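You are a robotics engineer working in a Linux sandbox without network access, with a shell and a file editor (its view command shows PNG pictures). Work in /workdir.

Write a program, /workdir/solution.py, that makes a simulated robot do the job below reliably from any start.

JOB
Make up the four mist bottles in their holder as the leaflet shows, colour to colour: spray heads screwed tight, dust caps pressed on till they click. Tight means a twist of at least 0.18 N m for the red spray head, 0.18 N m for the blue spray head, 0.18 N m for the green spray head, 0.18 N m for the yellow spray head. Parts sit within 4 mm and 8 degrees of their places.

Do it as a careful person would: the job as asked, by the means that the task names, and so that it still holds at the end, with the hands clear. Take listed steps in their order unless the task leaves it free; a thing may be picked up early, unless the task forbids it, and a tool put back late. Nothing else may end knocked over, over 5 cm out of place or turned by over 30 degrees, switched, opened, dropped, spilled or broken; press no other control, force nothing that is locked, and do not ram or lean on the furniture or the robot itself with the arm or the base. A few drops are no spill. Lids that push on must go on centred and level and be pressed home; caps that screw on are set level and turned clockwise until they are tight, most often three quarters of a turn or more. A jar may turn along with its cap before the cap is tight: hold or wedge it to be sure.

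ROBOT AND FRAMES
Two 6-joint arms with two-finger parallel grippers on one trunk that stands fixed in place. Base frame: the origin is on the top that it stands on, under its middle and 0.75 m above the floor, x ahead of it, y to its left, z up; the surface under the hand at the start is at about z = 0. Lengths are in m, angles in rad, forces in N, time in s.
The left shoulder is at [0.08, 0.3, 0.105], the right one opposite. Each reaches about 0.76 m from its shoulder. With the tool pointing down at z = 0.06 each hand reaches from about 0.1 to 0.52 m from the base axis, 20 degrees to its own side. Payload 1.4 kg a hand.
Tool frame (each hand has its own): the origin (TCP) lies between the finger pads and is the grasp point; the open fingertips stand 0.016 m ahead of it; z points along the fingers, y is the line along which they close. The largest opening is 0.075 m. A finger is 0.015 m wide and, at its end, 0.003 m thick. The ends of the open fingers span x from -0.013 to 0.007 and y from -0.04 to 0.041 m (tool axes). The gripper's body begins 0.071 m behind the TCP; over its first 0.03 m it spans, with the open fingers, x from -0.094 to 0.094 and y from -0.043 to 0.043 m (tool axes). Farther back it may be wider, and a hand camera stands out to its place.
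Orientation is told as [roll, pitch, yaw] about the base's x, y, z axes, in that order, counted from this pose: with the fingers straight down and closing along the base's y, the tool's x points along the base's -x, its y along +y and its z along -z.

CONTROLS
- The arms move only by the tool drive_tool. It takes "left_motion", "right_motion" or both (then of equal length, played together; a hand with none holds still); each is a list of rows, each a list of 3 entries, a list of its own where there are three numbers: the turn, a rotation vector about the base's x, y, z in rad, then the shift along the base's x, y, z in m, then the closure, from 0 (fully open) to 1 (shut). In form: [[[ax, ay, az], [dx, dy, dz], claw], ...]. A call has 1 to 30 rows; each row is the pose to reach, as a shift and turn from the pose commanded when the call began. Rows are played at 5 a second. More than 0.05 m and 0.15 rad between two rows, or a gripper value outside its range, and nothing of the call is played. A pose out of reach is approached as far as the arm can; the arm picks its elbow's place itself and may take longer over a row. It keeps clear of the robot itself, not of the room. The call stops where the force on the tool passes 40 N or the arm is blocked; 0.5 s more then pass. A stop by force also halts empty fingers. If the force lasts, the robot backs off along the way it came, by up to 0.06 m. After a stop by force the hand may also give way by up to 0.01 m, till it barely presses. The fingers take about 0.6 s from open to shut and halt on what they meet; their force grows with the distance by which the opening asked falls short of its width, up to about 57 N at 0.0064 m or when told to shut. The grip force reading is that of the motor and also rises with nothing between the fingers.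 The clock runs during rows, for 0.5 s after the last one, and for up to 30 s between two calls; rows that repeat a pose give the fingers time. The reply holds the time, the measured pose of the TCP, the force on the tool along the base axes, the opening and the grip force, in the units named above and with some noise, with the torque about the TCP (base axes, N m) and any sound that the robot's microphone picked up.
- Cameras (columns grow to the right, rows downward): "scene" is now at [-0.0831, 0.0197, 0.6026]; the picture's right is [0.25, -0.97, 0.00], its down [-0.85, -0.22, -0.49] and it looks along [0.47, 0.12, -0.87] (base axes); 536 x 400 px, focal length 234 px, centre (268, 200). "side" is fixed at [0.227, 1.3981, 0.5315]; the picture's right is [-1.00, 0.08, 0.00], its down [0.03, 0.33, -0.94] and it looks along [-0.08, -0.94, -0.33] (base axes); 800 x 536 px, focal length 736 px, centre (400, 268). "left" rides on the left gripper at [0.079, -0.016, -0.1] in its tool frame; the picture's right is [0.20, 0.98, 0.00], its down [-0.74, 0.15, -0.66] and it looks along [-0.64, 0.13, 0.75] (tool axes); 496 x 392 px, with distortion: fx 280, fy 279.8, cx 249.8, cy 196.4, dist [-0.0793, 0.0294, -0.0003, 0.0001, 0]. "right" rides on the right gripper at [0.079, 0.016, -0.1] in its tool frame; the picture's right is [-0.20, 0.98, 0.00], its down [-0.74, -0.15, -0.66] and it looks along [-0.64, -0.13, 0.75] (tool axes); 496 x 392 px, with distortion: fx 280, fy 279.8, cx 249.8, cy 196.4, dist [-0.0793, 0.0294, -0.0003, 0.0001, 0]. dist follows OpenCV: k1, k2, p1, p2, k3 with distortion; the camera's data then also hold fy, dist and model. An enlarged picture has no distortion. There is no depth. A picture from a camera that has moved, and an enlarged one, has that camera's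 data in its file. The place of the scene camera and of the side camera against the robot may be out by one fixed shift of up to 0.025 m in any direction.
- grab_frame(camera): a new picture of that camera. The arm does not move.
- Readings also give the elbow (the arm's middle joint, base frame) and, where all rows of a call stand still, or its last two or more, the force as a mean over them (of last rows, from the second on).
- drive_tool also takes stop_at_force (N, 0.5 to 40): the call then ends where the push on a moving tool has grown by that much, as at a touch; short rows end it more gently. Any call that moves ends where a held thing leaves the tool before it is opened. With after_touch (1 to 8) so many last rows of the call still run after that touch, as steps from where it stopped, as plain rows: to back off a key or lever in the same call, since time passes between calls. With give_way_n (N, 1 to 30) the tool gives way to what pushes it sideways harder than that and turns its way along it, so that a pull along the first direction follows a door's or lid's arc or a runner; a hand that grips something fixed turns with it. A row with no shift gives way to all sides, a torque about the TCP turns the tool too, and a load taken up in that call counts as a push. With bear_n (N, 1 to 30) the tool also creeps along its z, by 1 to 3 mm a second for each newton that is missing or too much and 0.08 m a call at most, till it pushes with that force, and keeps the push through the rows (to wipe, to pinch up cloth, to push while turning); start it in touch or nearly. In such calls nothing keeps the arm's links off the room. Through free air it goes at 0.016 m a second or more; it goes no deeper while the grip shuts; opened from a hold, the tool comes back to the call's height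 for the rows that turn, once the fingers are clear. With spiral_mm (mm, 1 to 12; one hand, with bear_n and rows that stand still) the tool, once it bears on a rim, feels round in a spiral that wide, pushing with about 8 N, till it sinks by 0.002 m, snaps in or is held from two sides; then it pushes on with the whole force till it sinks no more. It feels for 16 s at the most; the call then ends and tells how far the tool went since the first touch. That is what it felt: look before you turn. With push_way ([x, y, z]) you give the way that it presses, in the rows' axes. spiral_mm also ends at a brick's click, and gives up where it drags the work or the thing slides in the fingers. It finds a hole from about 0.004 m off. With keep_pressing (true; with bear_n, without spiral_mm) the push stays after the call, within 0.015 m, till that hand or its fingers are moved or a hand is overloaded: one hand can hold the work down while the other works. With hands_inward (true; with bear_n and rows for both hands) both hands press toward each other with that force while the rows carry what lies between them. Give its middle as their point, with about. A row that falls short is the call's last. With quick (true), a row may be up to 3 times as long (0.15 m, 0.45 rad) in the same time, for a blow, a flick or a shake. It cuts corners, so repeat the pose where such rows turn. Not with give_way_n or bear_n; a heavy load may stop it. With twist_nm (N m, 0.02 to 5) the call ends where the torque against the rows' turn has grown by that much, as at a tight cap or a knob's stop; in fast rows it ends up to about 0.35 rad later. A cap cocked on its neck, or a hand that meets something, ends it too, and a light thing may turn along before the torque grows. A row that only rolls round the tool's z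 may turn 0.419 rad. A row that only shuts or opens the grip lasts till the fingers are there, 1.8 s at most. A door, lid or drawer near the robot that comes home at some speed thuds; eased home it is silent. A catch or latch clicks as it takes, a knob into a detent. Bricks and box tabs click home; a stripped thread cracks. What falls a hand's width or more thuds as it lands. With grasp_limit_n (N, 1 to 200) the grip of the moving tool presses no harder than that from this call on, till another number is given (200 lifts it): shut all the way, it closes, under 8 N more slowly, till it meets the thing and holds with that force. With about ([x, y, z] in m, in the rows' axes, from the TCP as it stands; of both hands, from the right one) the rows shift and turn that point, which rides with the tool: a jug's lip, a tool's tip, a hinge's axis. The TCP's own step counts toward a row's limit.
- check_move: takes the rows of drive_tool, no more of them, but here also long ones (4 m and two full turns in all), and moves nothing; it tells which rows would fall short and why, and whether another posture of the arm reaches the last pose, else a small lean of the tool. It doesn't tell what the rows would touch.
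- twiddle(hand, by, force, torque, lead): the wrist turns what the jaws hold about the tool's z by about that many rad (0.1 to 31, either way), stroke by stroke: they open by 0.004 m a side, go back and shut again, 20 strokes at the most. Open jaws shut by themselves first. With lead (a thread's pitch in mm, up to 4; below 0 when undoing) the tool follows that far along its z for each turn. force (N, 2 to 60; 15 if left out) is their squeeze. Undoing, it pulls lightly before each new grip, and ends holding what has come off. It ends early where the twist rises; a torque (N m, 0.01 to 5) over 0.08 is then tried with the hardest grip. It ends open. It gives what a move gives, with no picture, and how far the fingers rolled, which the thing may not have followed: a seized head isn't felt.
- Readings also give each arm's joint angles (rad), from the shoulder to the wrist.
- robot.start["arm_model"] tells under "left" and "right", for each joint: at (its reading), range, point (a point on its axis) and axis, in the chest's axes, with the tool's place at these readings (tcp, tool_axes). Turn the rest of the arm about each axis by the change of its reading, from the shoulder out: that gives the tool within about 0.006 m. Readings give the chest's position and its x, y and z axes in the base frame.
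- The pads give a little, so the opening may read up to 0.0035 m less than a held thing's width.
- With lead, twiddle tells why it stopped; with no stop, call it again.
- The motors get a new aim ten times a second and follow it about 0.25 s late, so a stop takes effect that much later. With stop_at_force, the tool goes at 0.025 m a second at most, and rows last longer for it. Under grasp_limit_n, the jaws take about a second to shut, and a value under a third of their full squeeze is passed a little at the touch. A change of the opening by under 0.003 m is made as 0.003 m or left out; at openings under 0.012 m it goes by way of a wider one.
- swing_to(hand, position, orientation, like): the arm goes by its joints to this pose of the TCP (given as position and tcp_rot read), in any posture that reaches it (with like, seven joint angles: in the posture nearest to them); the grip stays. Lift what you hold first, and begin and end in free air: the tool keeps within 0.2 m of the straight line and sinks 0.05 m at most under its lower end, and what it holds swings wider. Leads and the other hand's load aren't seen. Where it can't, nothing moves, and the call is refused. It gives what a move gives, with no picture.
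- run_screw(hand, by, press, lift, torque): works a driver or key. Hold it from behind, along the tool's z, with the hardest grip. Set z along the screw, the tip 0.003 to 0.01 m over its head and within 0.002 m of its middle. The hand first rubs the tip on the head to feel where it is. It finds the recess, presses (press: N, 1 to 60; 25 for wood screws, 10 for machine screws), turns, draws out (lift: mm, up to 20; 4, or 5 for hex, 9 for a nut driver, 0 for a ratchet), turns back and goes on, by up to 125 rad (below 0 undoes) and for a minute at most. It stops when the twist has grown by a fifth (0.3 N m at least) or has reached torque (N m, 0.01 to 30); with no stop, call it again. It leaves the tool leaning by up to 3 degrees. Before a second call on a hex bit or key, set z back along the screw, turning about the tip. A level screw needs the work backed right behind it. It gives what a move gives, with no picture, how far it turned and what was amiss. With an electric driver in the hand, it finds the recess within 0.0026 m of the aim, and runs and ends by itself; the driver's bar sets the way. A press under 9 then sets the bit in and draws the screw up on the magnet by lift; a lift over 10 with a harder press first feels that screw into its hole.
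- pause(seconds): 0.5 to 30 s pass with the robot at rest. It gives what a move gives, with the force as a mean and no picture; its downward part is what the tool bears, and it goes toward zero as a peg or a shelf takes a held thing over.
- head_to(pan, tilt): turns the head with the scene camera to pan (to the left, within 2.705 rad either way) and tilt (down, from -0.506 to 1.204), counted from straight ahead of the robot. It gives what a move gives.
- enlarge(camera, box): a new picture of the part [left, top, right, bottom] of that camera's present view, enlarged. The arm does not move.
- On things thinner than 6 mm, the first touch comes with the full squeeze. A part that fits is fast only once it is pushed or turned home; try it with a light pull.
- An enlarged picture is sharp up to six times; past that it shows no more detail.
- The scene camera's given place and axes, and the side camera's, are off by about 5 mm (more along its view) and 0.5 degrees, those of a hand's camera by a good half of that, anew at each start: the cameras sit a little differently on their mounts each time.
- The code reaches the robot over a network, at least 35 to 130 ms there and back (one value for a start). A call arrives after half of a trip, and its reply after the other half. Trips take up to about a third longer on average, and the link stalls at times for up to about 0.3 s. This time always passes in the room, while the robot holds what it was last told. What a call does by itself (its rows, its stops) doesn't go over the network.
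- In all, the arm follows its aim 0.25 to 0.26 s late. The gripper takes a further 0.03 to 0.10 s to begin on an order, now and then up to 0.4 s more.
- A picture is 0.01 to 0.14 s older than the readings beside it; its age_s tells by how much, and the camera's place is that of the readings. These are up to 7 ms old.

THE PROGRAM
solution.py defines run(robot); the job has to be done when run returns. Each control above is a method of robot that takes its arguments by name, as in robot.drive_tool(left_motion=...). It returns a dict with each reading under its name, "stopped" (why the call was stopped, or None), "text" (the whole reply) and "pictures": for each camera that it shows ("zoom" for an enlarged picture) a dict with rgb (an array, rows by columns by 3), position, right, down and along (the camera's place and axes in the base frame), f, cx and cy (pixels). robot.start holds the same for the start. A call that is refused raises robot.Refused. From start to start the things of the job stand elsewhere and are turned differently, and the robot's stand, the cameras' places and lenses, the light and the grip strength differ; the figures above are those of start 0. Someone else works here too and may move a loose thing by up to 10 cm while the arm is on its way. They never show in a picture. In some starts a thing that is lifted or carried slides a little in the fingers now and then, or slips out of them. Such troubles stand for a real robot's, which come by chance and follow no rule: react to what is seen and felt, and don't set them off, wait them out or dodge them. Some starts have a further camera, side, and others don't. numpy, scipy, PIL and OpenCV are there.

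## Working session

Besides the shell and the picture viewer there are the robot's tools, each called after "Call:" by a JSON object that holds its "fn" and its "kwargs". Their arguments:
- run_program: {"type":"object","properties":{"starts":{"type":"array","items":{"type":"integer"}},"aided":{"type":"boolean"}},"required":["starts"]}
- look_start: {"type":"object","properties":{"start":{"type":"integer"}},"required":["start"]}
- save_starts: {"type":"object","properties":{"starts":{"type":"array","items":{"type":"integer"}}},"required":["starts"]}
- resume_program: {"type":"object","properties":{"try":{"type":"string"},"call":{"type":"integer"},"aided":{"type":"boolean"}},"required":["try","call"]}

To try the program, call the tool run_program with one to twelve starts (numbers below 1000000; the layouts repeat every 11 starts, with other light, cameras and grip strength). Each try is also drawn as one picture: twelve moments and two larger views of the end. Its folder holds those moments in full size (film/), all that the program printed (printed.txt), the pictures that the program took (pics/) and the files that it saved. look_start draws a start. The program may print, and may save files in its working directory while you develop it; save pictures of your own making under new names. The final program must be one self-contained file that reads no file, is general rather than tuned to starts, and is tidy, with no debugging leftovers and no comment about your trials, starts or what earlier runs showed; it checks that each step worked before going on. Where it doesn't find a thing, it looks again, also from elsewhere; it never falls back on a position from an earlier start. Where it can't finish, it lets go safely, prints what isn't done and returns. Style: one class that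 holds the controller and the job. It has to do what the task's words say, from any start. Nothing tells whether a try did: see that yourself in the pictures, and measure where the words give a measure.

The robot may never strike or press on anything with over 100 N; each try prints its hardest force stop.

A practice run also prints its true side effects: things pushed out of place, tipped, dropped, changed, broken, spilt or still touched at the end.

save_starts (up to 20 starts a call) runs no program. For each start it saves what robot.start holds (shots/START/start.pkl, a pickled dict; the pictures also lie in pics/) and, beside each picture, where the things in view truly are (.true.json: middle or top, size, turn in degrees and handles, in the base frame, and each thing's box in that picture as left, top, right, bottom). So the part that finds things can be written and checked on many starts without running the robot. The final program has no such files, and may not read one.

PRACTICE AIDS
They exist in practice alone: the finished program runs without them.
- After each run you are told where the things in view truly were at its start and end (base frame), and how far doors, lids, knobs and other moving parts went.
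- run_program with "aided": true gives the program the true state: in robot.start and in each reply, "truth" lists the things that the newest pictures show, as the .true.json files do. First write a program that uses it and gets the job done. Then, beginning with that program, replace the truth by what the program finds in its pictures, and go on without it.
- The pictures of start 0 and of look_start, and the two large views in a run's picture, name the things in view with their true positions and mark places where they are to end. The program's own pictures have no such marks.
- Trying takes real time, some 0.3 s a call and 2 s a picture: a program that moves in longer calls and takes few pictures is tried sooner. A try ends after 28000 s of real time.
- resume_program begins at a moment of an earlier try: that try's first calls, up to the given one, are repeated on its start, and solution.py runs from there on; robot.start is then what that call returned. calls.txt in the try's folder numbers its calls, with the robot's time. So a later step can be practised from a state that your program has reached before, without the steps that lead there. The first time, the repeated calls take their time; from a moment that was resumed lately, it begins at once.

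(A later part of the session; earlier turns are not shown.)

View /tmp/a.png

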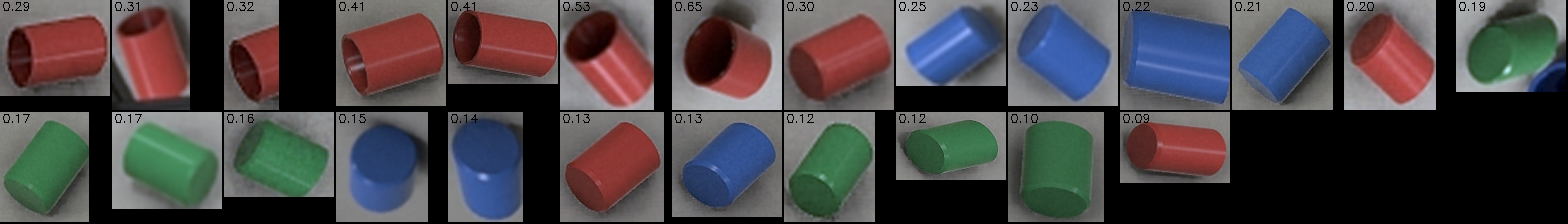

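```bash
cd /workdir; wc -l src/*.py; cat src/a_head.py src/a2_const.py
```

```text
    76 src/a2_const.py
   261 src/a_head.py
    99 src/b2_plan.py
   329 src/b_vision.py
   168 src/c_est.py
   216 src/d_see.py
   183 src/e_plan.py
    93 src/f_move.py
   122 src/g_job.py
   337 src/h_ops.py
     4 src/y_run.py
   155 src/z_log.py
  2043 total
"""Makes up four mist bottles in their holder: bottles, dip tubes, spray heads, dust caps.

One Kalman filter holds the errors of both arms and of the cameras together with the pose of
every thing.  It is fed by fitting the outlines of the things to enlarged pictures.  Grips and
paths are chosen with the arms' own kinematics and a model of what stands on the table.
Poses are 4 x 4 matrices; a round part has its z along its axis, from its foot or open end up.
"""
import contextlib
import functools
import itertools
import math
from types import SimpleNamespace as Record

import cv2
import numpy as np
from scipy.sparse.csgraph import dijkstra
from scipy.spatial import ConvexHull
from scipy.spatial.transform import Rotation

X, Y, Z = np.eye(3)


# ---------------------------------------------------------------- poses

def pose(place=(0, 0, 0), axes=np.eye(3)):
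    place, axes = np.asarray(place, float), np.asarray(axes, float)
    result = np.zeros(np.broadcast_shapes(place.shape[:-1], axes.shape[:-2]) + (4, 4))
    result[..., :3, :3], result[..., :3, 3], result[..., 3, 3] = axes, place, 1
    return result


def turn(axis, angle):
    """Rotation about the x (0), y (1) or z (2) axis by one angle or many."""
    result = pose(np.zeros(np.shape(angle) + (3,)))
    i, j = (axis + 1) % 3, (axis + 2) % 3
    result[..., i, i] = result[..., j, j] = np.cos(angle)
    result[..., j, i], result[..., i, j] = np.sin(angle), -np.sin(angle)
    return result


def inverse(frame):
    back = np.swapaxes(frame[..., :3, :3], -1, -2)
    return pose(-(back @ frame[..., :3, 3:])[..., 0], back)


def carry(frame, points):
    return points @ np.swapaxes(frame[..., :3, :3], -1, -2) + frame[..., None, :3, 3]


def nudged(frame, step):
    """The frame shifted by step[:3] and turned about its own origin by step[3:]."""
    return pose(frame[:3, 3] + step[:3], Rotation.from_rotvec(step[3:]).as_matrix() @ frame[:3, :3])


def between(start, end):
    """The step that nudges start into end."""
    spin = Rotation.from_matrix(end[:3, :3] @ start[:3, :3].T).as_rotvec()
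    return np.r_[end[:3, 3] - start[:3, 3], spin]


def unit(vectors):
    return vectors / (np.linalg.norm(vectors, axis=-1, keepdims=True) + 1e-12)


def lever(arm):
    """Maps a small shift and turn at one point to that at a point `arm` away."""
    result = np.eye(6)
    result[:3, 3:] = np.cross(arm, np.eye(3))
    return result


def twice(axes):
    return np.kron(np.eye(2), axes)


def heading(vector):
    return math.atan2(vector[1], vector[0])


def angle_between(a, b):
    return math.acos(np.clip(unit(a) @ unit(b), -1, 1))


# ---------------------------------------------------------------- the arms

DOWN = turn(1, math.pi)
AXES = (2, 1, 1, 1, 0, 2)
LINKS = pose([(0, 0, 0), (0.02, 0, 0), (0, 0, 0.264), (-0.06, 0, 0.245), (0, 0, 0.074), (0, 0, 0)])
TOOL = pose((0.044, 0, 0.1663))
UPPER_ARM, FOREARM, FOREARM_BEND = 0.264, math.hypot(0.06, 0.245), math.atan2(0.06, 0.245)
LOWEST = np.array([-2.58, -1.536, 0.035, -1.536, -1.536, -2.06])
HIGHEST = np.array([2.58, 2.06, 3.054, 1.536, 1.536, 2.06])
STIFFNESS = np.array([80, 80, 80, 10, 10, 10])
MASSES = ((1, 1.5, (0, 0, 0.132)), (2, 1.0, (-0.03, 0, 0.122)), (3, 0.45, (0, 0, 0.037)),
          (3, 0.35, (0, 0, 0.074)), (5, 0.7, (0.005, 0, 0.07)))
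CAMERA_MOUNTS = {"left": nudged(pose(), np.array([0.0786, -0.0163, -0.0996, -0.5995, -0.4882, 1.3039])),
                 "right": nudged(pose(), np.array([0.0786, 0.0163, -0.0996, -0.5154, -0.6323, 1.6898]))}


def link_frames(base, joints):
    """Frames of the six links and of the tool, for one set of joint angles or many."""
    joints = np.asarray(joints, float)
    frames = [base]
    for index, axis in enumerate(AXES):
        frames.append(frames[-1] @ LINKS[index] @ turn(axis, joints[..., index]))
    return np.stack(frames[1:] + [frames[-1] @ TOOL], axis=-3)


def tool_pose(base, joints):
    return link_frames(base, joints)[..., 6, :, :]


def solve_joints(base, tool):
    """Elbow-up joint angles for tool poses; not a number where the arm is too short."""
    tool = inverse(base) @ tool
    x, y, z = np.moveaxis((tool @ inverse(TOOL))[..., :3, 3], -1, 0)
    swing = np.arctan2(y, x)
    wrist = turn(2, -swing) @ tool
    pitch = (np.arctan2(wrist[..., 0, 2], wrist[..., 2, 2]) + math.pi / 2) % math.tau - math.pi / 2
    out, up = np.hypot(x, y) - 0.02 - 0.074 * np.sin(pitch), z - 0.074 * np.cos(pitch)
    cosine = (out ** 2 + up ** 2 - UPPER_ARM ** 2 - FOREARM ** 2) / (2 * UPPER_ARM * FOREARM)
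    bend = np.arccos(np.where(abs(cosine) <= 1, cosine, np.nan))
    shoulder = np.arctan2(out, up) - np.arctan2(FOREARM * np.sin(bend), UPPER_ARM + FOREARM * cosine)
    elbow = bend + FOREARM_BEND
    return np.stack([swing, shoulder, elbow, pitch - shoulder - elbow,
                     np.arcsin(np.clip(-wrist[..., 1, 2], -1, 1)),
                     np.arctan2(wrist[..., 1, 0], wrist[..., 1, 1])], axis=-1)


def joint_room(joints):
    """Angle left to the nearest joint limit, a stretched elbow or a wrist over the arm's base."""
    shoulder, elbow, pitch = np.moveaxis(np.cumsum(joints[..., 1:4], axis=-1), -1, 0)
    out = 0.02 + UPPER_ARM * np.sin(shoulder) + FOREARM * np.sin(elbow - FOREARM_BEND)
    room = np.minimum(joints - LOWEST, HIGHEST - joints).min(axis=-1)
    room = np.minimum(room, (joints[..., 2] - FOREARM_BEND - 0.25) / 2)
    return np.nan_to_num(np.minimum(room, (out + 0.074 * np.sin(pitch) - 0.055) * 5), nan=-1)


def joint_axes(frames):
    return np.stack([frames[..., index, :3, axis] for index, axis in enumerate(AXES)], axis=-2)


def jacobian(frames, point):
    axes = joint_axes(frames)
    return np.hstack([np.cross(axes, point - frames[:6, :3, 3]), axes]).T


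def weight_torques(frames):
    axes, torques = joint_axes(frames), np.zeros(frames.shape[:-3] + (6,))
    for link, mass, centre in MASSES:
        reach = carry(frames[..., link, :, :], np.array([centre])) - frames[..., :link + 1, :3, 3]
        torques[..., :link + 1] += (np.cross(reach, -9.81 * mass * Z) * axes[..., :link + 1, :]).sum(-1)
    return torques


# ---------------------------------------------------------------- shapes

TINT, DARK, PLAIN = range(3)    # inside an edge: the thing's colour, darker, or just different
FACETS = 32
AROUND = np.c_[turn(2, np.arange(FACETS) * math.tau / FACETS)[:, :3, 0]]


def spaced(a, b, step):
    count = max(1, round(np.linalg.norm(b - a) / step))
    return a + np.outer((np.arange(count) + 0.5) / count, b - a)


def edge_rows(points, along, face, other_face, outward, tone, marked):
    columns = [np.broadcast_to(column, points.shape) for column in (points, along, face, other_face, outward)]
    return np.hstack(columns + [np.tile([tone, marked], (len(points), 1))])


def solid(corners, tone=None, step=0.01, taper=np.nan):
    """A convex piece: its planes, bounds, skin points and edges.  Only round ones have a taper."""
    corners = np.asarray(corners, float)
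    hull = ConvexHull(corners)
    edges, skin = [np.zeros((0, 17))], [corners]
    for face, (triangle, neighbours) in enumerate(zip(hull.simplices, hull.neighbors)):
        for index, other in enumerate(neighbours):
            a, b = corners[np.delete(triangle, index)]
            normals = hull.equations[[face, other], :3]
            if tone is not None and face < other and normals[0] @ normals[1] < 0.9999:
                edges.append(edge_rows(spaced(a, b, step), unit(b - a), *normals, unit(normals.sum(0)), tone, 0))
        a, b, c = corners[triangle]
        count = math.ceil(max(np.linalg.norm([b - a, c - a, c - b], axis=1)) / step * 1.5)
        mix = np.array([(i, j) for i in range(count + 1) for j in range(count + 1 - i)]) / count
        skin.append(a + mix @ [b - a, c - a])
    skin = np.vstack(skin)
    skin = skin[np.unique(np.round(skin / step), axis=0, return_index=True)[1]]
    planes = hull.equations[np.unique(hull.equations.round(5) + 0.0, axis=0, return_index=True)[1]]
    return Record(planes=np.resize(planes, (FACETS + 2, 4)), edges=np.vstack(edges), taper=taper,
                  corners=corners, skin=np.vstack([corners, skin]) if np.isnan(taper) else skin,
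                  middle=(corners.max(0) + corners.min(0)) / 2, half=np.ptp(corners, axis=0) / 2)


def block(xs, ys, zs, tone=None, step=0.01):
    return solid(list(itertools.product(xs, ys, zs)), tone, step)


def lathe(spans, tone=None, step=0.01, centre=(0, 0, 0)):
    """Solids of revolution from spans (lower z, lower radius, upper z, upper radius) in mm."""
    return [solid(np.vstack([AROUND * r0 + z0 * Z, AROUND * r1 + z1 * Z]) / 1000 + centre, tone, step,
                  (r1 - r0) / (z1 - z0)) for z0, r0, z1, r1 in spans]


def ring(centre, radius, face, outward, tone):
    """A drawn circle on a face; face and outward are given as (radial, axial)."""
    face, outward = (radial * AROUND + axial * Z for radial, axial in (face, outward))
    return edge_rows(centre + radius * AROUND, np.cross(Z, AROUND), face, face, outward, tone, 1)


def shape(solids, marks=()):
    low = np.min([each.middle - each.half for each in solids], axis=0)
    high = np.max([each.middle + each.half for each in solids], axis=0)
    return Record(solids=solids, planes=np.array([each.planes for each in solids]),
                  edges=np.vstack([each.edges for each in solids] + list(marks)),
                  middle=(low + high) / 2, radius=np.linalg.norm(high - low) / 2,
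                  corners=np.array(list(itertools.product(*zip(low, high)))))


COLOURS = ("red", "blue", "green", "yellow")    # the holder's holes in the leaflet's order
HOLES = np.outer(np.arange(4) - 1.5, 0.078 * X)
SLOTS = np.outer(np.arange(4) - 1.5, 0.048 * X)
HOLDER_TOP, RACK_TOP = 0.039, 0.127
SHAPES = {
    "bottle": shape(
        lathe([(0, 19.7, 3.3, 23), (3.3, 23, 104, 23), (104, 23, 110.7, 21.1), (110.7, 21.1, 121, 10.4),
               (121, 10.4, 123, 10.4), (123, 11, 135, 11)], PLAIN, 0.005),
        [ring(0.102 * Z, 0.0232, (1, 0), (0, 1), TINT), ring(0.042 * Z, 0.0232, (1, 0), (0, -1), TINT),
         ring(0.135 * Z, 0.0084, (0, 1), (1, 0), DARK)]),
    "tube": shape(
        lathe([(0, 2, 104.7, 2)], PLAIN, 0.004)
        + lathe([(104.7, 3.6, 110.3, 6.3), (110.3, 6.3, 116, 6.8), (116, 10.5, 117.7, 10.5), (117.7, 4.9, 131.6, 4.9)],
                PLAIN, 0.003)),
    "head": shape(lathe([(0, 15, 16, 15), (16, 15, 17.4, 13.6), (17.4, 9.3, 25.1, 9.3), (25.1, 7.5, 43.4, 7.4)],
                        TINT, 0.0025)),
    "cap": shape(lathe([(0, 11.7, 29.3, 11.5), (29.3, 11.5, 30, 10.8)], TINT, 0.0025)),
    "holder": shape(
        [block((-0.1593, 0.1593), (-0.0363, 0.0363), (0, HOLDER_TOP), DARK)],
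        [ring(hole + HOLDER_TOP * Z, 0.0247, (0, 1), (1, 0), DARK) for hole in HOLES]),
    "rack": shape(
        [block((-0.0995, 0.0995), (-0.03, 0.03), (0, 0.005), DARK),
         block((-0.0995, 0.0995), (-0.016, 0.016), (RACK_TOP - 0.005, RACK_TOP), DARK)]
        + [block((0.0936 * end, 0.0995 * end), (-0.016, 0.016), (0, RACK_TOP), DARK) for end in (-1, 1)]),
    "leaflet": shape([block((-0.2115, 0.2115), (0, 0.002), (0, 0.303), PLAIN, 0.015)]),
}

# Sections of a finger from its tip to its root, in mm: z, x of its back edge, y of its inner and outer face.
FINGER = ((15.4, -4.8, 0, 2.8), (4.5, -14.4, 0, 4.7), (-9.8, -27.3, 0.6, 7.25), (-18.2, -35, 1.2, 10),
          (-42, -56.6, 2.7, 20.1), (-55, -94, 3, 33), (-71, -94, 3, 33))


def finger(side, gap=0.0, steps=(0.004, 0.007, 0.009, 0.012, 0.018, 0.018)):
    sections = [np.array(list(itertools.product((back, 5.9), (side * inner, side * outer), (z,)))) / 1000
                + side * gap / 2 * Y for z, back, inner, outer in FINGER]
    return [solid(np.vstack([a, b]), DARK, step) for a, b, step in zip(sections, sections[1:], steps)]


FINGERS = {side: shape(finger(side)) for side in (-1, 1)}
SHAPES["jaws"] = shape(finger(-1, 0.075, [0.003] * 4) + finger(1, 0.075, [0.003] * 4))
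SHAPES["jaws"].edges = SHAPES["jaws"].edges[SHAPES["jaws"].edges[:, 2] > -0.041]
PALM = shape([block((-0.094, 0.008), (-0.046, 0.046), (-0.09, -0.071), step=0.018)]
             + lathe([(-140, 32, -90, 32), (-200, 40, -140, 40)], step=0.02, centre=(-0.044, 0, 0)))
HAND_CAMERAS = {side: shape([block((0.074, 0.1), (-0.018 * side - 0.013, -0.018 * side + 0.013), (-0.122, -0.096)),
                             solid(list(itertools.product((-0.02,), (-0.008, 0.008), (-0.15, -0.13)))
                                   + list(itertools.product((0.078,), (-0.018 * side - 0.005, -0.018 * side + 0.005),
                                                            (-0.122, -0.11))), step=0.015)])
                for side in (-1, 1)}
LIMBS = ((0, shape(lathe([(-105, 50, 42, 50)], step=0.03))),
         (1, shape([block((-0.035, 0.035), (-0.042, 0.042), (-0.035, 0.3), step=0.03)])),
         (2, shape([block((-0.095, 0.02), (-0.04, 0.04), (-0.02, 0.06), step=0.03),
                    block((-0.095, -0.025), (-0.038, 0.038), (0.06, 0.28), step=0.03)])),
         (3, shape([block((-0.065, 0.04), (-0.04, 0.04), (-0.03, 0.11), step=0.03)])))
FIXTURES = ([(shape(lathe([(0, 46, 70, 46)])), pose()),
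             (shape([block((-0.025, 0.025), (-0.022, 0.022), (0, 0.43))]), pose(0.05 * Z) @ turn(1, -0.29))]
            + [(shape([block((-0.036, 0.036), (-0.1, 0.1), (0, 0.006))]), pose((0.06, y, 0))) for y in (-0.3, 0.3)])


OUT_OF_BOUNDS = shape([block((-1, 1.2), (-1.2, 1.2), (-0.2, 0), step=1),
                       block((-0.17, -0.02), (-0.07, 0.09), (0.42, 0.7), step=1)])    # the table and the head
EASEL = turn(0, math.radians(-30))
BACKDROP = shape([block((-0.2, 0.2), (0.06, 0.22), (0, 0.1), step=1),
                  block((-1.2, 1.2), (0.22, 0.3), (0, 0.45), step=1)])    # the leaflet's stand and the wall
SPOTS = np.array(list(itertools.product(np.arange(-0.06, 0.66, 0.04), np.arange(-0.84, 0.85, 0.04), [0.015])))


def arm_shapes(side, gap):
    """An arm's shapes from the fingers back, as (link, shape, frame in that link)."""
    return ([(6, FINGERS[each], pose(each * gap / 2 * Y)) for each in (-1, 1)]
            + [(6, PALM, pose()), (6, HAND_CAMERAS[side], pose())]
            + [(link, form, pose()) for link, form in LIMBS[::-1]])


NAMES = {"bottle": "mist bottle", "tube": "dip tube", "head": "spray head", "cap": "dust cap",
         "holder": "bottle holder", "rack": "tube rack", "leaflet": "leaflet", "jaws": "jaws"}
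DRIFT = np.array([0.003, 0.003, 0.003, 0.004, 0.004, 0.004])    # joint errors that change with the posture
SAG = (0, 0.003, 0.005, 0.005, 0.015, 0.005)    # rad of unread bending for each N m
WELL_READ = ((0.14, 0, 0), (0.36, 0, 0), (0.24, 0, 0.1), (0.24, -0.15, -0.05), (0.24, 0.15, -0.05))    # from a shoulder
FIT_FLOOR = np.array([0.0002] * 3 + [0.004] * 3)    # no single fit is trusted beyond this

# The ways in which each kind of thing can rest on the table, with its coloured middle over the origin.
LYING = turn(1, math.pi / 2)
RESTS = {"bottle": (pose((-0.072, 0, 0.023)) @ LYING, pose()),
         "tube": (pose((-0.1, 0, 0.002)) @ turn(1, math.radians(85.8)),),
         "head": (pose((-0.017, 0, 0.0189)) @ turn(1, math.radians(105.8)), pose()),
         "cap": (pose((-0.015, 0, 0.0117)) @ LYING, pose()),
         "holder": (pose(),), "rack": (pose(),), "leaflet": (EASEL,)}
MIDDLES = {"bottle": 0.072, "tube": 0.1, "head": 0.018, "cap": 0.015}
# These look alike either way round.
FLIPS = {"cap": pose(0.03 * Z) @ turn(0, math.pi), "holder": turn(2, math.pi), "rack": turn(2, math.pi)}
LABEL = shape(lathe([(42, 23, 102, 23)]))
GOOD_FIT = {"head": 0.62, "cap": 0.62, "holder": 0.68, "bottle": 0.55, "rack": 0.66, "tube": 0.55, "leaflet": 0.5}


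# Standard errors by which a thing may have moved unnoticed: in the jaws, on the table, on another thing.
SLIP = np.array([0.003, 0.0003, 0.003, 0.012, 0.1, 0.012])
SHOVE = np.array([0.005, 0.005, 0.0008, 0.015, 0.015, 0.12])
PLAY = np.array([0.002, 0.002, 0.003, 0.05, 0.05, 0.01])


def on_table(place, yaw):
    """Standard errors of a thing that rests on the table."""
    return np.array([place, place, 0.0004, 0.008, 0.008, yaw])


def is_upright(frame):
    return abs(frame[2, 2]) > 0.7


def laid_down(kind, frame):
    """The rest pose on the table that is nearest to a frame."""
    if kind not in MIDDLES:
        return pose(frame[:3, 3] * (1, 1, 0)) @ turn(2, heading(frame[:3, 0])) @ RESTS[kind][0]
    middle = pose((frame[:3, 3] + MIDDLES[kind] * frame[:3, 2]) * (1, 1, 0))
    if is_upright(frame) and kind != "tube":
        return middle @ (FLIPS[kind] if frame[2, 2] < 0 and kind in FLIPS else pose())
    return middle @ turn(2, heading(frame[:3, 2])) @ RESTS[kind][0]
```

```bash
cd /workdir; cat src/b_vision.py src/b2_plan.py
```

```text
# ---------------------------------------------------------------- pictures

HUES = {"red": (0, 14), "blue": (218, 12), "green": (132, 22), "yellow": (43, 10)}    # middle, half width
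PALEST = {"red": 0.35, "blue": 0.36, "green": 0.3, "yellow": 0.47}
BORDER = 48


def white_balance(rgb):
    pixels = rgb.reshape(-1, 3).astype(np.float32)
    top = pixels.max(1)
    greyish = (top > np.percentile(top, 45)) & (np.ptp(pixels, axis=1) < 0.36 * top)
    return 150 / np.median(pixels[greyish] if greyish.sum() > 500 else pixels + 1, axis=0)


def camera_pose(picture):
    axes = np.array([picture["right"], picture["down"], picture["along"]]).T
    return pose(picture["position"], Rotation.from_matrix(axes).as_matrix())


def project(view, points):
    local = (points - view.pose[:3, 3]) @ view.pose[:3, :3]
    return local[..., :2] / np.maximum(local[..., 2:], 1e-3) * view.f + view.centre


def in_frame(view, pixels, border=3):
    return ((pixels > border) & (pixels < np.array(view.rgb.shape[1::-1]) - 1 - border)).all(-1)


def on_level(view, pixels, height):
    """Where the rays through these pixels meet a level plane."""
    rays = np.c_[(np.atleast_2d(pixels) - view.centre) / view.f, np.ones(len(np.atleast_2d(pixels)))]
    rays = rays @ view.pose[:3, :3].T
    return view.pose[:3, 3] + rays * (height - view.pose[2, 3]) / np.minimum(rays[:, 2:], -1e-3)


def sample(image, pixels):
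    flat = pixels.astype(np.float32).reshape(-1, pixels.shape[-2], 2)
    values = cv2.remap(image, flat, None, cv2.INTER_LINEAR, borderMode=cv2.BORDER_REPLICATE)
    return values.reshape(pixels.shape[:-1] + image.shape[2:])


def layer(view, colour=None):
    """How much of a colour each pixel holds, or its brightness."""
    if colour not in view.layers:
        if colour is None:
            view.layers[colour] = view.rgb.mean(2)
        else:
            hue, saturation, value = cv2.split(cv2.cvtColor(view.rgb, cv2.COLOR_RGB2HSV))
            off = abs((hue - HUES[colour][0] + 180) % 360 - 180) - HUES[colour][1]
            view.layers[colour] = saturation * value * np.clip(1 - off / 12, 0, 1)
    return view.layers[colour]


def colour_mask(view, colour):
    return layer(view, colour) > PALEST[colour] * (view.rgb.max(2) + 10)


def slopes(view, colour, tone, shrink):
    """The picture's gradient at a coarser scale, saturating at unit length, with a blank border."""
    key = (colour if tone == TINT else None, tone, shrink)
    if key not in view.layers:
        image = cv2.resize(layer(view, key[0]), None, fx=1 / shrink, fy=1 / shrink, interpolation=cv2.INTER_AREA)
        image = cv2.GaussianBlur(image, (0, 0), 0.9)
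        slope = np.array([cv2.Sobel(image, -1, *order, scale=1 / 8) for order in ((1, 0), (0, 1))])
        slope /= np.sqrt((slope ** 2).sum(0) + (6, 5, 2)[tone] ** 2)
        view.layers[key] = np.pad(slope, [(0, 0), (BORDER, BORDER), (BORDER, BORDER)])
    return view.layers[key]


def pierce(planes, eye, targets):
    """For each target and convex solid, the share of the way from the eye at which the ray enters."""
    rates = np.tensordot(targets - eye, planes[..., :3], (1, 2))
    crossings = -(planes[..., :3] @ eye + planes[..., 3]) / np.where(rates == 0, 1e-12, rates)
    enter = np.where(rates < 0, crossings, -np.inf).max(-1)
    leave = np.where(rates >= 0, crossings, np.inf).min(-1)
    return np.where((enter < leave) & (enter > 0), enter, np.inf)


def outline(view, form, frame, screens):
    """The rows of a shape's edges that should show in this view, with `screens` in the way."""
    eye = inverse(frame)[:3] @ view.pose[:, 3]
    edges = form.edges
    sight = unit(eye - edges[:, :3])
    facing = (edges[:, 6:9] * sight).sum(1), (edges[:, 9:12] * sight).sum(1)
    edges = edges[np.where(edges[:, 16] > 0, facing[0] > 0.25, facing[0] * facing[1] < 0)]
    edges = edges[in_frame(view, project(view, carry(frame, edges[:, :3])))]
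    points, marked = edges[:, :3], edges[:, 16] > 0
    across = unit(np.cross(edges[:, 3:6], points - eye))
    across *= np.sign((across * edges[:, 12:15]).sum(1, keepdims=True))
    shown = np.linalg.norm(np.cross(edges[:, 3:6], unit(points - eye)), axis=1) > 0.15
    probes = np.where(marked[:, None], points + 0.0005 * edges[:, 6:9], points + 0.0004 * across)
    shown &= pierce(form.planes, eye, probes).min(1) > np.where(marked, 1, 10)
    if len(screens):
        for side in (-0.001, 0.001):
            probes = carry(frame, points + side * across + ~marked[:, None] * 0.004 * unit(eye - points))
            shown &= pierce(screens, view.pose[:3, 3], probes).min(1) > 1
    return edges[shown]


def trace(view, edges, frame):
    """Pixels of edge points, their outward normals, and how a step of the frame moves them."""
    points = carry(frame, edges[:, :3])
    pixels = project(view, points)
    along, outward = (project(view, carry(frame, edges[:, :3] + 1e-4 * edges[:, k:k + 3])) - pixels for k in (3, 12))
    normals = unit(along[:, ::-1] * (1, -1))
    normals *= np.sign((normals * outward).sum(1, keepdims=True))
    local = (points - view.pose[:3, 3]) @ view.pose[:3, :3]
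    pull = np.c_[normals, -(normals * local[:, :2]).sum(1) / local[:, 2]] * view.f / local[:, 2:]
    pull = pull @ view.pose[:3, :3].T
    return pixels, normals, np.hstack([pull, np.cross(points - frame[:3, 3], pull)])


def best_shift(view, colour, edges, pixels, normals, spread, shrink):
    """The shift in pixels that lays an outline best on the picture, and its score from 0 to 1."""
    reach = np.minimum(np.ceil(3 * np.sqrt(np.diag(spread)) / shrink), BORDER - 4).astype(int) + 1
    shifts = np.stack(np.meshgrid(*(np.arange(-r, r + 1) for r in reach)), axis=-1)
    score = np.zeros(shifts.shape[:2], np.float32)
    weights = np.where(edges[:, 15] == TINT, 2, 1).astype(np.float32)
    for tone in np.unique(edges[:, 15]).astype(int):
        chosen = edges[:, 15] == tone
        columns, rows = (np.round((pixels[chosen] + 0.5) / shrink - 0.5).astype(int) + BORDER - reach).T
        dx, dy = (np.lib.stride_tricks.sliding_window_view(field, score.shape)[rows, columns]
                  for field in slopes(view, colour, tone, shrink))
        nx, ny = normals[chosen].T.astype(np.float32)[..., None, None]
        agree = nx * dx + ny * dy
        if tone == PLAIN:
            agree = agree ** 2 - (nx * dy - ny * dx) ** 2
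        else:
            agree *= abs(agree) * (-1 if tone == TINT else 1)
        score += np.tensordot(weights[chosen] / weights.sum(), agree, 1)
    odds = np.einsum("ijk,kl,ijl->ij", shifts, np.linalg.inv(spread / shrink ** 2 + np.eye(2)), shifts)
    best = np.unravel_index(np.argmax(score - 0.012 * odds), score.shape)
    return shifts[best] * shrink, float(score[best])


def find_edges(view, colour, edges, pixels, normals, reach):
    """Offsets along the normals to the likeliest edges within reach, and how clear each is."""
    span = math.ceil(reach.max()) + 1
    steps = np.arange(-span - 1, span + 2)
    lines = pixels[:, None] + steps[:, None] * normals[:, None]
    lines = np.stack([lines + k * normals[:, None, ::-1] * (1, -1) for k in (-2, -1, 0, 1, 2)])
    change = np.gradient(sample(view.rgb, lines).mean(0), axis=1)[:, 1:-1]
    strength = np.sqrt((change ** 2).mean(2))
    tones = edges[:, 15:16]
    if (tones == TINT).any():
        fading = -np.gradient(sample(layer(view, colour), lines).mean(0), axis=1)[:, 1:-1].clip(None, 0)
        strength = np.where(tones == TINT, 0.7 * fading + strength * np.clip(fading / 4, 0.15, 0.7), strength)
    strength = np.where(tones == DARK, change.mean(2).clip(0), strength)
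    before, middle, after = strength[:, :-2], strength[:, 1:-1], strength[:, 2:]
    offsets = steps[2:-2] + (after - before) / np.maximum(2 * (2 * middle - before - after), 1e-6)
    clarity = np.where((middle >= before) & (middle > after), 1 - np.exp(-(middle / view.grain[tones.astype(int)]) ** 2), 0)
    appeal = clarity * middle ** 0.5 * np.exp(-2 * (offsets / reach[:, None]) ** 2)
    pick = np.arange(len(pixels)), appeal.argmax(1)
    return np.where(appeal[pick] > 0, offsets[pick], 0), np.where(appeal[pick] > 0, clarity[pick], 0)


def rough_fit(view, colour, edges, frame, doubt):
    """Tries shifts, and turns where they matter; gives a step, its score and the doubt left."""
    edges = edges[::len(edges) // 120 + 1]
    middle = carry(frame, edges[:, :3]).mean(0)
    drift = np.array([project(view, middle + 1e-4 * axis) - project(view, middle) for axis in np.eye(3)]).T / 1e-4
    drift = drift @ lever(middle - frame[:3, 3])[:3]
    spread = drift @ doubt @ drift.T + np.eye(2) * 0.25
    gain = doubt @ drift.T @ np.linalg.inv(spread)
    rest = doubt - gain @ drift @ doubt
    pull = trace(view, edges, frame)[2]
    sizes, ways = np.linalg.eigh(pull @ rest @ pull.T / len(pull))
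    sizes = np.sqrt(sizes.clip(1e-9))
    way = rest @ pull.T @ ways[:, -1] / sizes[-1] / math.sqrt(len(pull))
    shrink = int(np.clip(max(math.sqrt(np.diag(spread).max()) / 14, sizes[-1] / 3, sizes[-2] / 1.2), 1, 8))
    count = min(int(2.4 * sizes[-1] / shrink), 7)
    tries = []
    for share in np.linspace(-2.6, 2.6, 2 * count + 1) if count > 1 else [0]:
        pixels, normals, _ = trace(view, edges, nudged(frame, share * way))
        inside = in_frame(view, pixels)
        if inside.sum() >= 5:
            shift, score = best_shift(view, colour, edges[inside], pixels[inside], normals[inside], spread, shrink)
            tries.append((score * inside.mean() - 0.012 * share ** 2, share * way + gain @ shift))
    score, step = max(tries, key=lambda each: each[0], default=(0, np.zeros(6)))
    return step, score, rest - np.outer(way, way) * (1 - (1.3 / count) ** 2 if count > 1 else 0), shrink


def fit(view, form, colour, frame, doubt, screens):
    """Fits a shape to a view, starting from a frame whose error has the covariance `doubt`."""
    edges = outline(view, form, frame, screens)
    if len(edges) < 10:
        return None
    scale = view.f / max((carry(frame, edges[:, :3]).mean(0) - view.pose[:3, 3]) @ view.pose[:3, 2], 0.02)
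    step, _, rest, shrink = rough_fit(view, colour, edges, frame, doubt)
    bias, prior = 0.0, np.linalg.inv(doubt + 1e-10 * np.eye(6))
    noise = math.hypot(0.45, 0.00012 * scale)
    for round_ in range(7):
        if round_ in (0, 3):
            edges = outline(view, form, nudged(frame, step), screens)
            if len(edges) < 10:
                return None
        pixels, normals, pull = trace(view, edges, nudged(frame, step))
        loose = np.sqrt(np.einsum("ni,ij,nj->n", pull, rest, pull).clip(0))
        width = 1.5 * noise + np.minimum(loose + shrink, 8) * 0.5 ** round_
        offsets, clarity = find_edges(view, colour, edges, pixels, normals, 2 * width + 1)
        pull = np.c_[pull, edges[:, 16] == 0]
        misses = offsets - bias * pull[:, 6]
        weights = clarity / (1 + (misses / width) ** 2) ** 2 * min(1, 40 / len(edges)) / noise ** 2
        information = (pull.T * weights) @ pull + np.diag([0] * 6 + [1 / (0.6 * noise) ** 2])
        evidence = (pull.T * weights) @ (offsets + pull[:, :6] @ step)
        solution = np.linalg.solve(information + np.pad(prior, (0, 1)), evidence)
        step, bias = solution[:6], solution[6]
    share = information[:6, 6] / information[6, 6]
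    good = clarity * np.exp(-0.5 * (misses / (2 * noise)) ** 2)
    return Record(frame=nudged(frame, step), step=step, edges=edges, misses=misses, good=good, scale=scale,
                  quality=float(np.average(good, weights=np.where(edges[:, 15] == TINT, 2, 1))),
                  surprise=float(step @ prior @ step), evidence=evidence[:6] - share * evidence[6],
                  information=information[:6, :6] - np.outer(share, information[6, :6]))


def bar(start, end, count, brightness):
    return np.c_[np.linspace(start, end, count) / 1000, np.full(count, brightness)]


# Points on the large things, in mm, with their brightness against one another.
PATTERNS = {
    "holder": np.vstack([bar((-117, y, 39), (117, y, 39), 4, -1) for y in (-10, 0, 10)]
                        + [bar((-150, 0, 39), (150, 0, 39), 5, 0)] * 2
                        + [bar((-150, y, 39), (150, y, 39), 9, 0) for y in (-29, 29)]
                        + [bar((-150, y, 20), (150, y, 20), 6, 1) for y in (-65, 65)]
                        + [bar((-190, 0, 20), (190, 0, 20), 2, 1)] * 2),
    "rack": np.vstack([bar((-72, y, 129), (72, y, 129), 4, 1) for y in (-4, 0, 4)]
                      + [bar((-92, y, 127), (92, y, 127), 5, 0) for y in (-9, 0, 9)]),
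    "leaflet": np.vstack([bar((-195, 0, 287), (-15, 0, 287), 6, 0.5), bar((30, 0, 287), (195, 0, 287), 5, 1),
                          bar((-195, 0, 237), (195, 0, 237), 9, 1), bar((-185, 0, 192), (-125, 0, 192), 4, 0),
                          bar((-85, 0, 172), (185, 0, 172), 7, 0.5), bar((-195, 0, 147), (195, 0, 147), 9, 1),
                          bar((65, 0, 100), (195, 0, 100), 4, 1), bar((60, 0, 62), (190, 0, 62), 9, 0.1),
                          bar((-80, 0, 45), (30, 0, 45), 6, 0), bar((-195, 0, 14), (195, 0, 14), 9, 1)]),
}
CELLS = {"holder": 0.008, "rack": 0.006, "leaflet": 0.012}


def scan(view, pattern, rest, cell, keep=3):
    """The places on the table where a pattern of light and dark matches best."""
    points, wanted = carry(rest, pattern[:, :3]), unit(pattern[:, 3] - pattern[:, 3].mean())
    rim = math.ceil(np.linalg.norm(points[:, :2], axis=1).max() / cell)
    xs, ys = (np.arange(round(a / cell) - rim, round(b / cell) + rim) * cell for a, b in ((-0.15, 0.8), (-0.9, 0.9)))
    image = np.log(cv2.GaussianBlur(layer(view), (0, 0), max(0.6, 0.5 * cell * view.f)) + 15)
    levels = {}
    for height in np.unique(points[:, 2]):
        pixels = project(view, np.stack(np.broadcast_arrays(xs[:, None], ys, height), axis=-1))
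        levels[height] = np.where(in_frame(view, pixels), sample(image, pixels), np.float32(math.log(160)))
    size, peaks = (len(xs) - 2 * rim, len(ys) - 2 * rim), []
    for yaw in np.linspace(0, math.tau, round(math.tau * rim / 1.5), endpoint=False):
        offsets = np.round(carry(turn(2, yaw), points)[:, :2] / cell).astype(int) + rim
        values = np.array([levels[z][i:i + size[0], j:j + size[1]] for (i, j), z in zip(offsets, points[:, 2])])
        match = np.tensordot(wanted.astype(np.float32), values, 1) / np.sqrt(len(values) * (values.var(0) + 0.15 ** 2))
        i, j = np.unravel_index(match.argmax(), size)
        peaks.append((match[i, j], pose((xs[i + rim], ys[j + rim], 0)) @ turn(2, yaw) @ rest))
    found = []
    for match, frame in sorted(peaks, key=lambda peak: -peak[0]):
        if len(found) < keep and all(np.linalg.norm(frame[:3, 3] - other[:3, 3]) > 0.03 for _, other in found):
            found.append((match, frame))
    return found


def blobs(view, colour, least):
    """The patches of a colour, largest first, as arrays of pixels."""
    count, labels, stats, _ = cv2.connectedComponentsWithStats(colour_mask(view, colour).astype(np.uint8))
    order = [index for index in np.argsort(-stats[:, 4]) if index and stats[index, 4] >= least]
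    return [np.argwhere(labels == index)[:, ::-1].astype(float) for index in order]


def silhouette(view, form, frame, border=0):
    mask = np.zeros(view.rgb.shape[:2], np.uint8)
    for piece in form.solids:
        points = carry(frame, piece.corners)
        if ((points - view.pose[:3, 3]) @ view.pose[:3, 2]).min() > 0.02:
            hull = cv2.convexHull(np.round(project(view, points) * 4).astype(np.int32))
            cv2.fillConvexPoly(mask, hull, 1, shift=2)
            if border >= 1:
                cv2.polylines(mask, [hull], True, 1, int(2 * min(border, 40)), shift=2)
    return mask > 0


def unhidden(view, points, screens):
    return in_frame(view, project(view, points)) & (pierce(screens, view.pose[:3, 3], points).min(1, initial=2) > 1)


def coverage(view, kind, colour, result, patch, screens):
    """How well a fitted part and a patch of its colour cover one another, from 0 to 1."""
    mask = silhouette(view, LABEL if kind == "bottle" else SHAPES[kind], result.frame, 1 + 0.001 * result.scale)
    inside = mask[tuple(patch.astype(int).T[::-1])].mean()
    if kind == "bottle":
        return inside * min(1, (colour_mask(view, colour)[mask].sum() / max(mask.sum(), 1) / 0.16) ** 0.5)
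    points = carry(result.frame, np.vstack([piece.skin[::9] * (0.7, 0.7, 0.9) for piece in SHAPES[kind].solids]))
    pixels = project(view, points[unhidden(view, points, screens)])
    filled = colour_mask(view, colour)[tuple(pixels.round().astype(int).T[::-1])]
    return inside ** 3 * min(1, filled.sum() / max(len(filled), len(points) / 2) / 0.9)


def bore_hint(view, frame, screens):
    """Above zero where a cap's shade says that its open end is at the frame's origin."""
    for sign, height in ((1, 0.0), (-1, 0.03)):
        sight = view.pose[:3, 3] - frame[:3, 3] - height * frame[:3, 2]
        facing = -sign * unit(sight) @ frame[:3, 2]
        inner, rim = (carry(frame, AROUND * radius + height * Z) for radius in (0.005, 0.0108))
        if facing > 0.2 and facing * view.f / np.linalg.norm(sight) > 350 and unhidden(view, inner, screens).all():
            inner, rim = (sample(view.rgb, project(view, points)).max(1) for points in (inner, rim))
            return sign * facing * np.clip(4 * (0.86 - np.median(inner) / np.percentile(rim, 75)), -1, 1)
    return 0.0


def label_hint(view, frame, screens):
    """Above zero where the holder's labels say that its holes run in the order of the colours."""
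    for sign, guess in ((1, frame), (-1, frame @ FLIPS["holder"])):
        sight = view.pose[:3, 3] - guess[:3, 3] + 0.036 * guess[:3, 1]
        facing = -unit(sight) @ guess[:3, 1]
        if facing * view.f / np.linalg.norm(sight) > 120:
            votes = []
            for colour, hole in zip(COLOURS, HOLES):
                points = carry(guess, hole + list(itertools.product((-0.027, -0.01, 0.01, 0.027), (-0.0365,),
                                                                    (0.012, 0.018, 0.025))))
                if unhidden(view, points, screens).all():
                    pixels = project(view, points)
                    tint = sample(layer(view, colour), pixels) / (sample(view.rgb, pixels).max(1) + 10)
                    votes.append(1 if np.percentile(tint, 65) > 0.17 else -1)
            return sign * facing * sum(votes) / 2
    return 0.0


HINTS = {"cap": bore_hint, "holder": label_hint}


# ---------------------------------------------------------------- grips and clearance

PARK = np.array([0, -0.9, 2.0, -0.2, 0, 0])
SPINS = turn(2, np.radians(np.arange(0, 360, 10)))
PITCH = 0.0028
PATIENCE = 6    # failures after which a part is given up
TIGHT = 0.25    # N m, well over what the job asks for


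def style(stations, point, leans, best_lean, opening, back, lift, **more):
    """Grips at heights on a part's axis, with the tool leaning from that axis by some degrees."""
    grips = [pose(station * Z) @ turn(1, -math.radians(lean)) @ DOWN @ pose(-np.array(point))
             for station in stations for lean in leans]
    dislike = [0.15 * rank + 0.002 * abs(abs(lean) - best_lean) for rank in range(len(stations)) for lean in leans]
    return Record(grips=np.array(grips), dislike=np.array(dislike), opening=opening, back=back, lift=lift,
                  station=stations[0], **more)


# A carried part is lined up at the `entry` heights over its seat until its place is known within `sure`.
# It is lowered to `drop` over the seat, and let go if it gets within `slack` of it.
STYLES = {
    "bottle": style((0.09, 0.07), (-0.004, 0, 0.003), range(-110, 111, 10), 25, 0.075, 0.075, 0.065,
                    width=0.046, force=20, entry=(0.043,), drop=0.0005, slack=0.015, sure=0.0015),
    "tube": style((0.1275,), (0.0005, 0, 0.0105), range(-60, 111, 10), 45, 0.03, 0.055, 0.138,
                  width=0.0098, force=15, entry=(0.125, 0.02), drop=0.002, slack=0.008, sure=0.002),
    "head": style((0.009,), (-0.002, 0, 0.008), range(-130, 131, 10), 85, 0.05, 0.055, 0.06,
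                  width=0.03, force=20, entry=(0.028, 0.011), drop=0.0, slack=0.004, sure=0.001),
    "cap": style((0.017,), (-0.002, 0, 0.009), range(-130, 131, 10), 80, 0.044, 0.055, 0.06,
                 width=0.0233, force=20, entry=(0.03,), drop=0.0, slack=0.006, sure=0.001),
    "screw": style((0.0105,), (-0.003, 0, 0.008), range(0, 51, 5), 0, 0.046, 0.045, 0.01, width=0.03),
    "press": style((0.03,), (0.004, 0, 0.0154), range(0, 61, 10), 15, 0.0, 0.02, 0.03),
}
SEATS = {"bottle": pose(0.005 * Z), "tube": pose(0.019 * Z), "head": pose(0.129 * Z), "cap": pose(0.02 * Z)}
HEAD_HOME, CAP_HOME = 0.12, 0.0187    # heights on the bottle and on the head when screwed and pressed home


def spun(frames):
    """Frames of round parts turned about their axes in steps, the first with its y level."""
    level = frames @ turn(2, np.arctan2(frames[..., 2, 1], frames[..., 2, 0]))
    return level[..., None, :, :] @ SPINS


def obstacles(bodies):
    """The solids of some bodies as arrays, each solid about its own middle."""
    pieces = [(piece, frame) for _, form, frame in bodies for piece in form.solids]
    return Record(inverse=inverse(np.array([frame @ pose(piece.middle) for piece, frame in pieces])),
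                  sizes=np.array([np.r_[piece.half, piece.taper] for piece, _ in pieces]))


def distances(points, sizes):
    """Signed distances from points, given in the solids' frames, to boxes and cones."""
    (x, y, z), (a, b, c, taper) = np.moveaxis(points, -1, 0), np.moveaxis(sizes, -1, 0)
    radial = (np.hypot(x, y) - a + abs(taper) * c - taper * np.clip(z, -c, c)) / np.hypot(1, taper)
    boxy = np.isnan(taper)
    gaps = np.where(boxy, abs(x) - a, radial), np.where(boxy, abs(y) - b, -1), abs(z) - c
    return np.sqrt(sum(gap.clip(0) ** 2 for gap in gaps)) + functools.reduce(np.maximum, gaps).clip(None, 0)


def clearance(arm, joints, gap, world, load=None, enough=0.025):
    """The room round an arm and its load in many postures, less a pad that grows away from the fingertips."""
    frames = link_frames(arm.base, joints)
    least = np.full(len(joints), enough)
    own = obstacles([(arm, form, pose()) for link, form in LIMBS if link < 2])
    places = np.concatenate([np.broadcast_to(world.inverse, (len(joints),) + world.inverse.shape),
                             own.inverse @ inverse(frames[:, [1, 0]])], axis=1)
    sizes = np.vstack([world.sizes, own.sizes + [[0, 0, 0, 0], [0.022, 0.022, 0.02, 0]]])
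    for link, form, offset in arm_shapes(arm.side, gap)[:-1] + ([(6, load.form, load.local)] if load else []):
        placed = frames[:, link] @ offset
        count = len(sizes) if link == 6 else len(world.sizes)
        centres = np.einsum("nmij,nj->nmi", places[:, :count, :3], placed @ np.r_[form.middle, 1])
        rows, columns = np.nonzero(distances(centres, sizes[:count]) < form.radius + 0.012 + least[:, None].clip(0))
        local = places[rows, columns] @ placed[rows]
        for piece in form.solids:
            pad = 0.012 if link < 6 else max(0, -0.07 * offset[2] @ np.r_[piece.middle, 1])
            apart = distances(local[:, :3] @ np.r_[piece.middle, 1], sizes[columns]) - np.linalg.norm(piece.half)
            near = (apart - pad < least[rows]) & (least[rows] > -0.01)
            apart = distances(carry(local[near], piece.skin), sizes[columns[near], None]).min(1, initial=1)
            np.minimum.at(least, rows[near], apart - pad if link > 1 else 2.5 * (apart - 0.003))
    return least


def lowest(arm, joints):
    """The height of the lowest point of the forearm and the hand in many postures."""
    frames = link_frames(arm.base, joints)
    return np.min([carry(frames[:, link] @ offset, piece.corners)[..., 2].min(1)
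                   for link, form, offset in arm_shapes(arm.side, arm.gap) if link > 1 for piece in form.solids], axis=0)


def joint_line(start, end, step=0.04):
    return np.linspace(start, end, math.ceil(abs(end - start).max() / step) + 2)


def longest_run(flags):
    """Indices of the longest stretch of true flags round a circle."""
    runs = [list(group) for good, group in itertools.groupby(range(2 * len(flags)), lambda i: flags[i % len(flags)])
            if good]
    return np.array(max(runs, key=len, default=[]), int)[:len(flags)] % len(flags)
```

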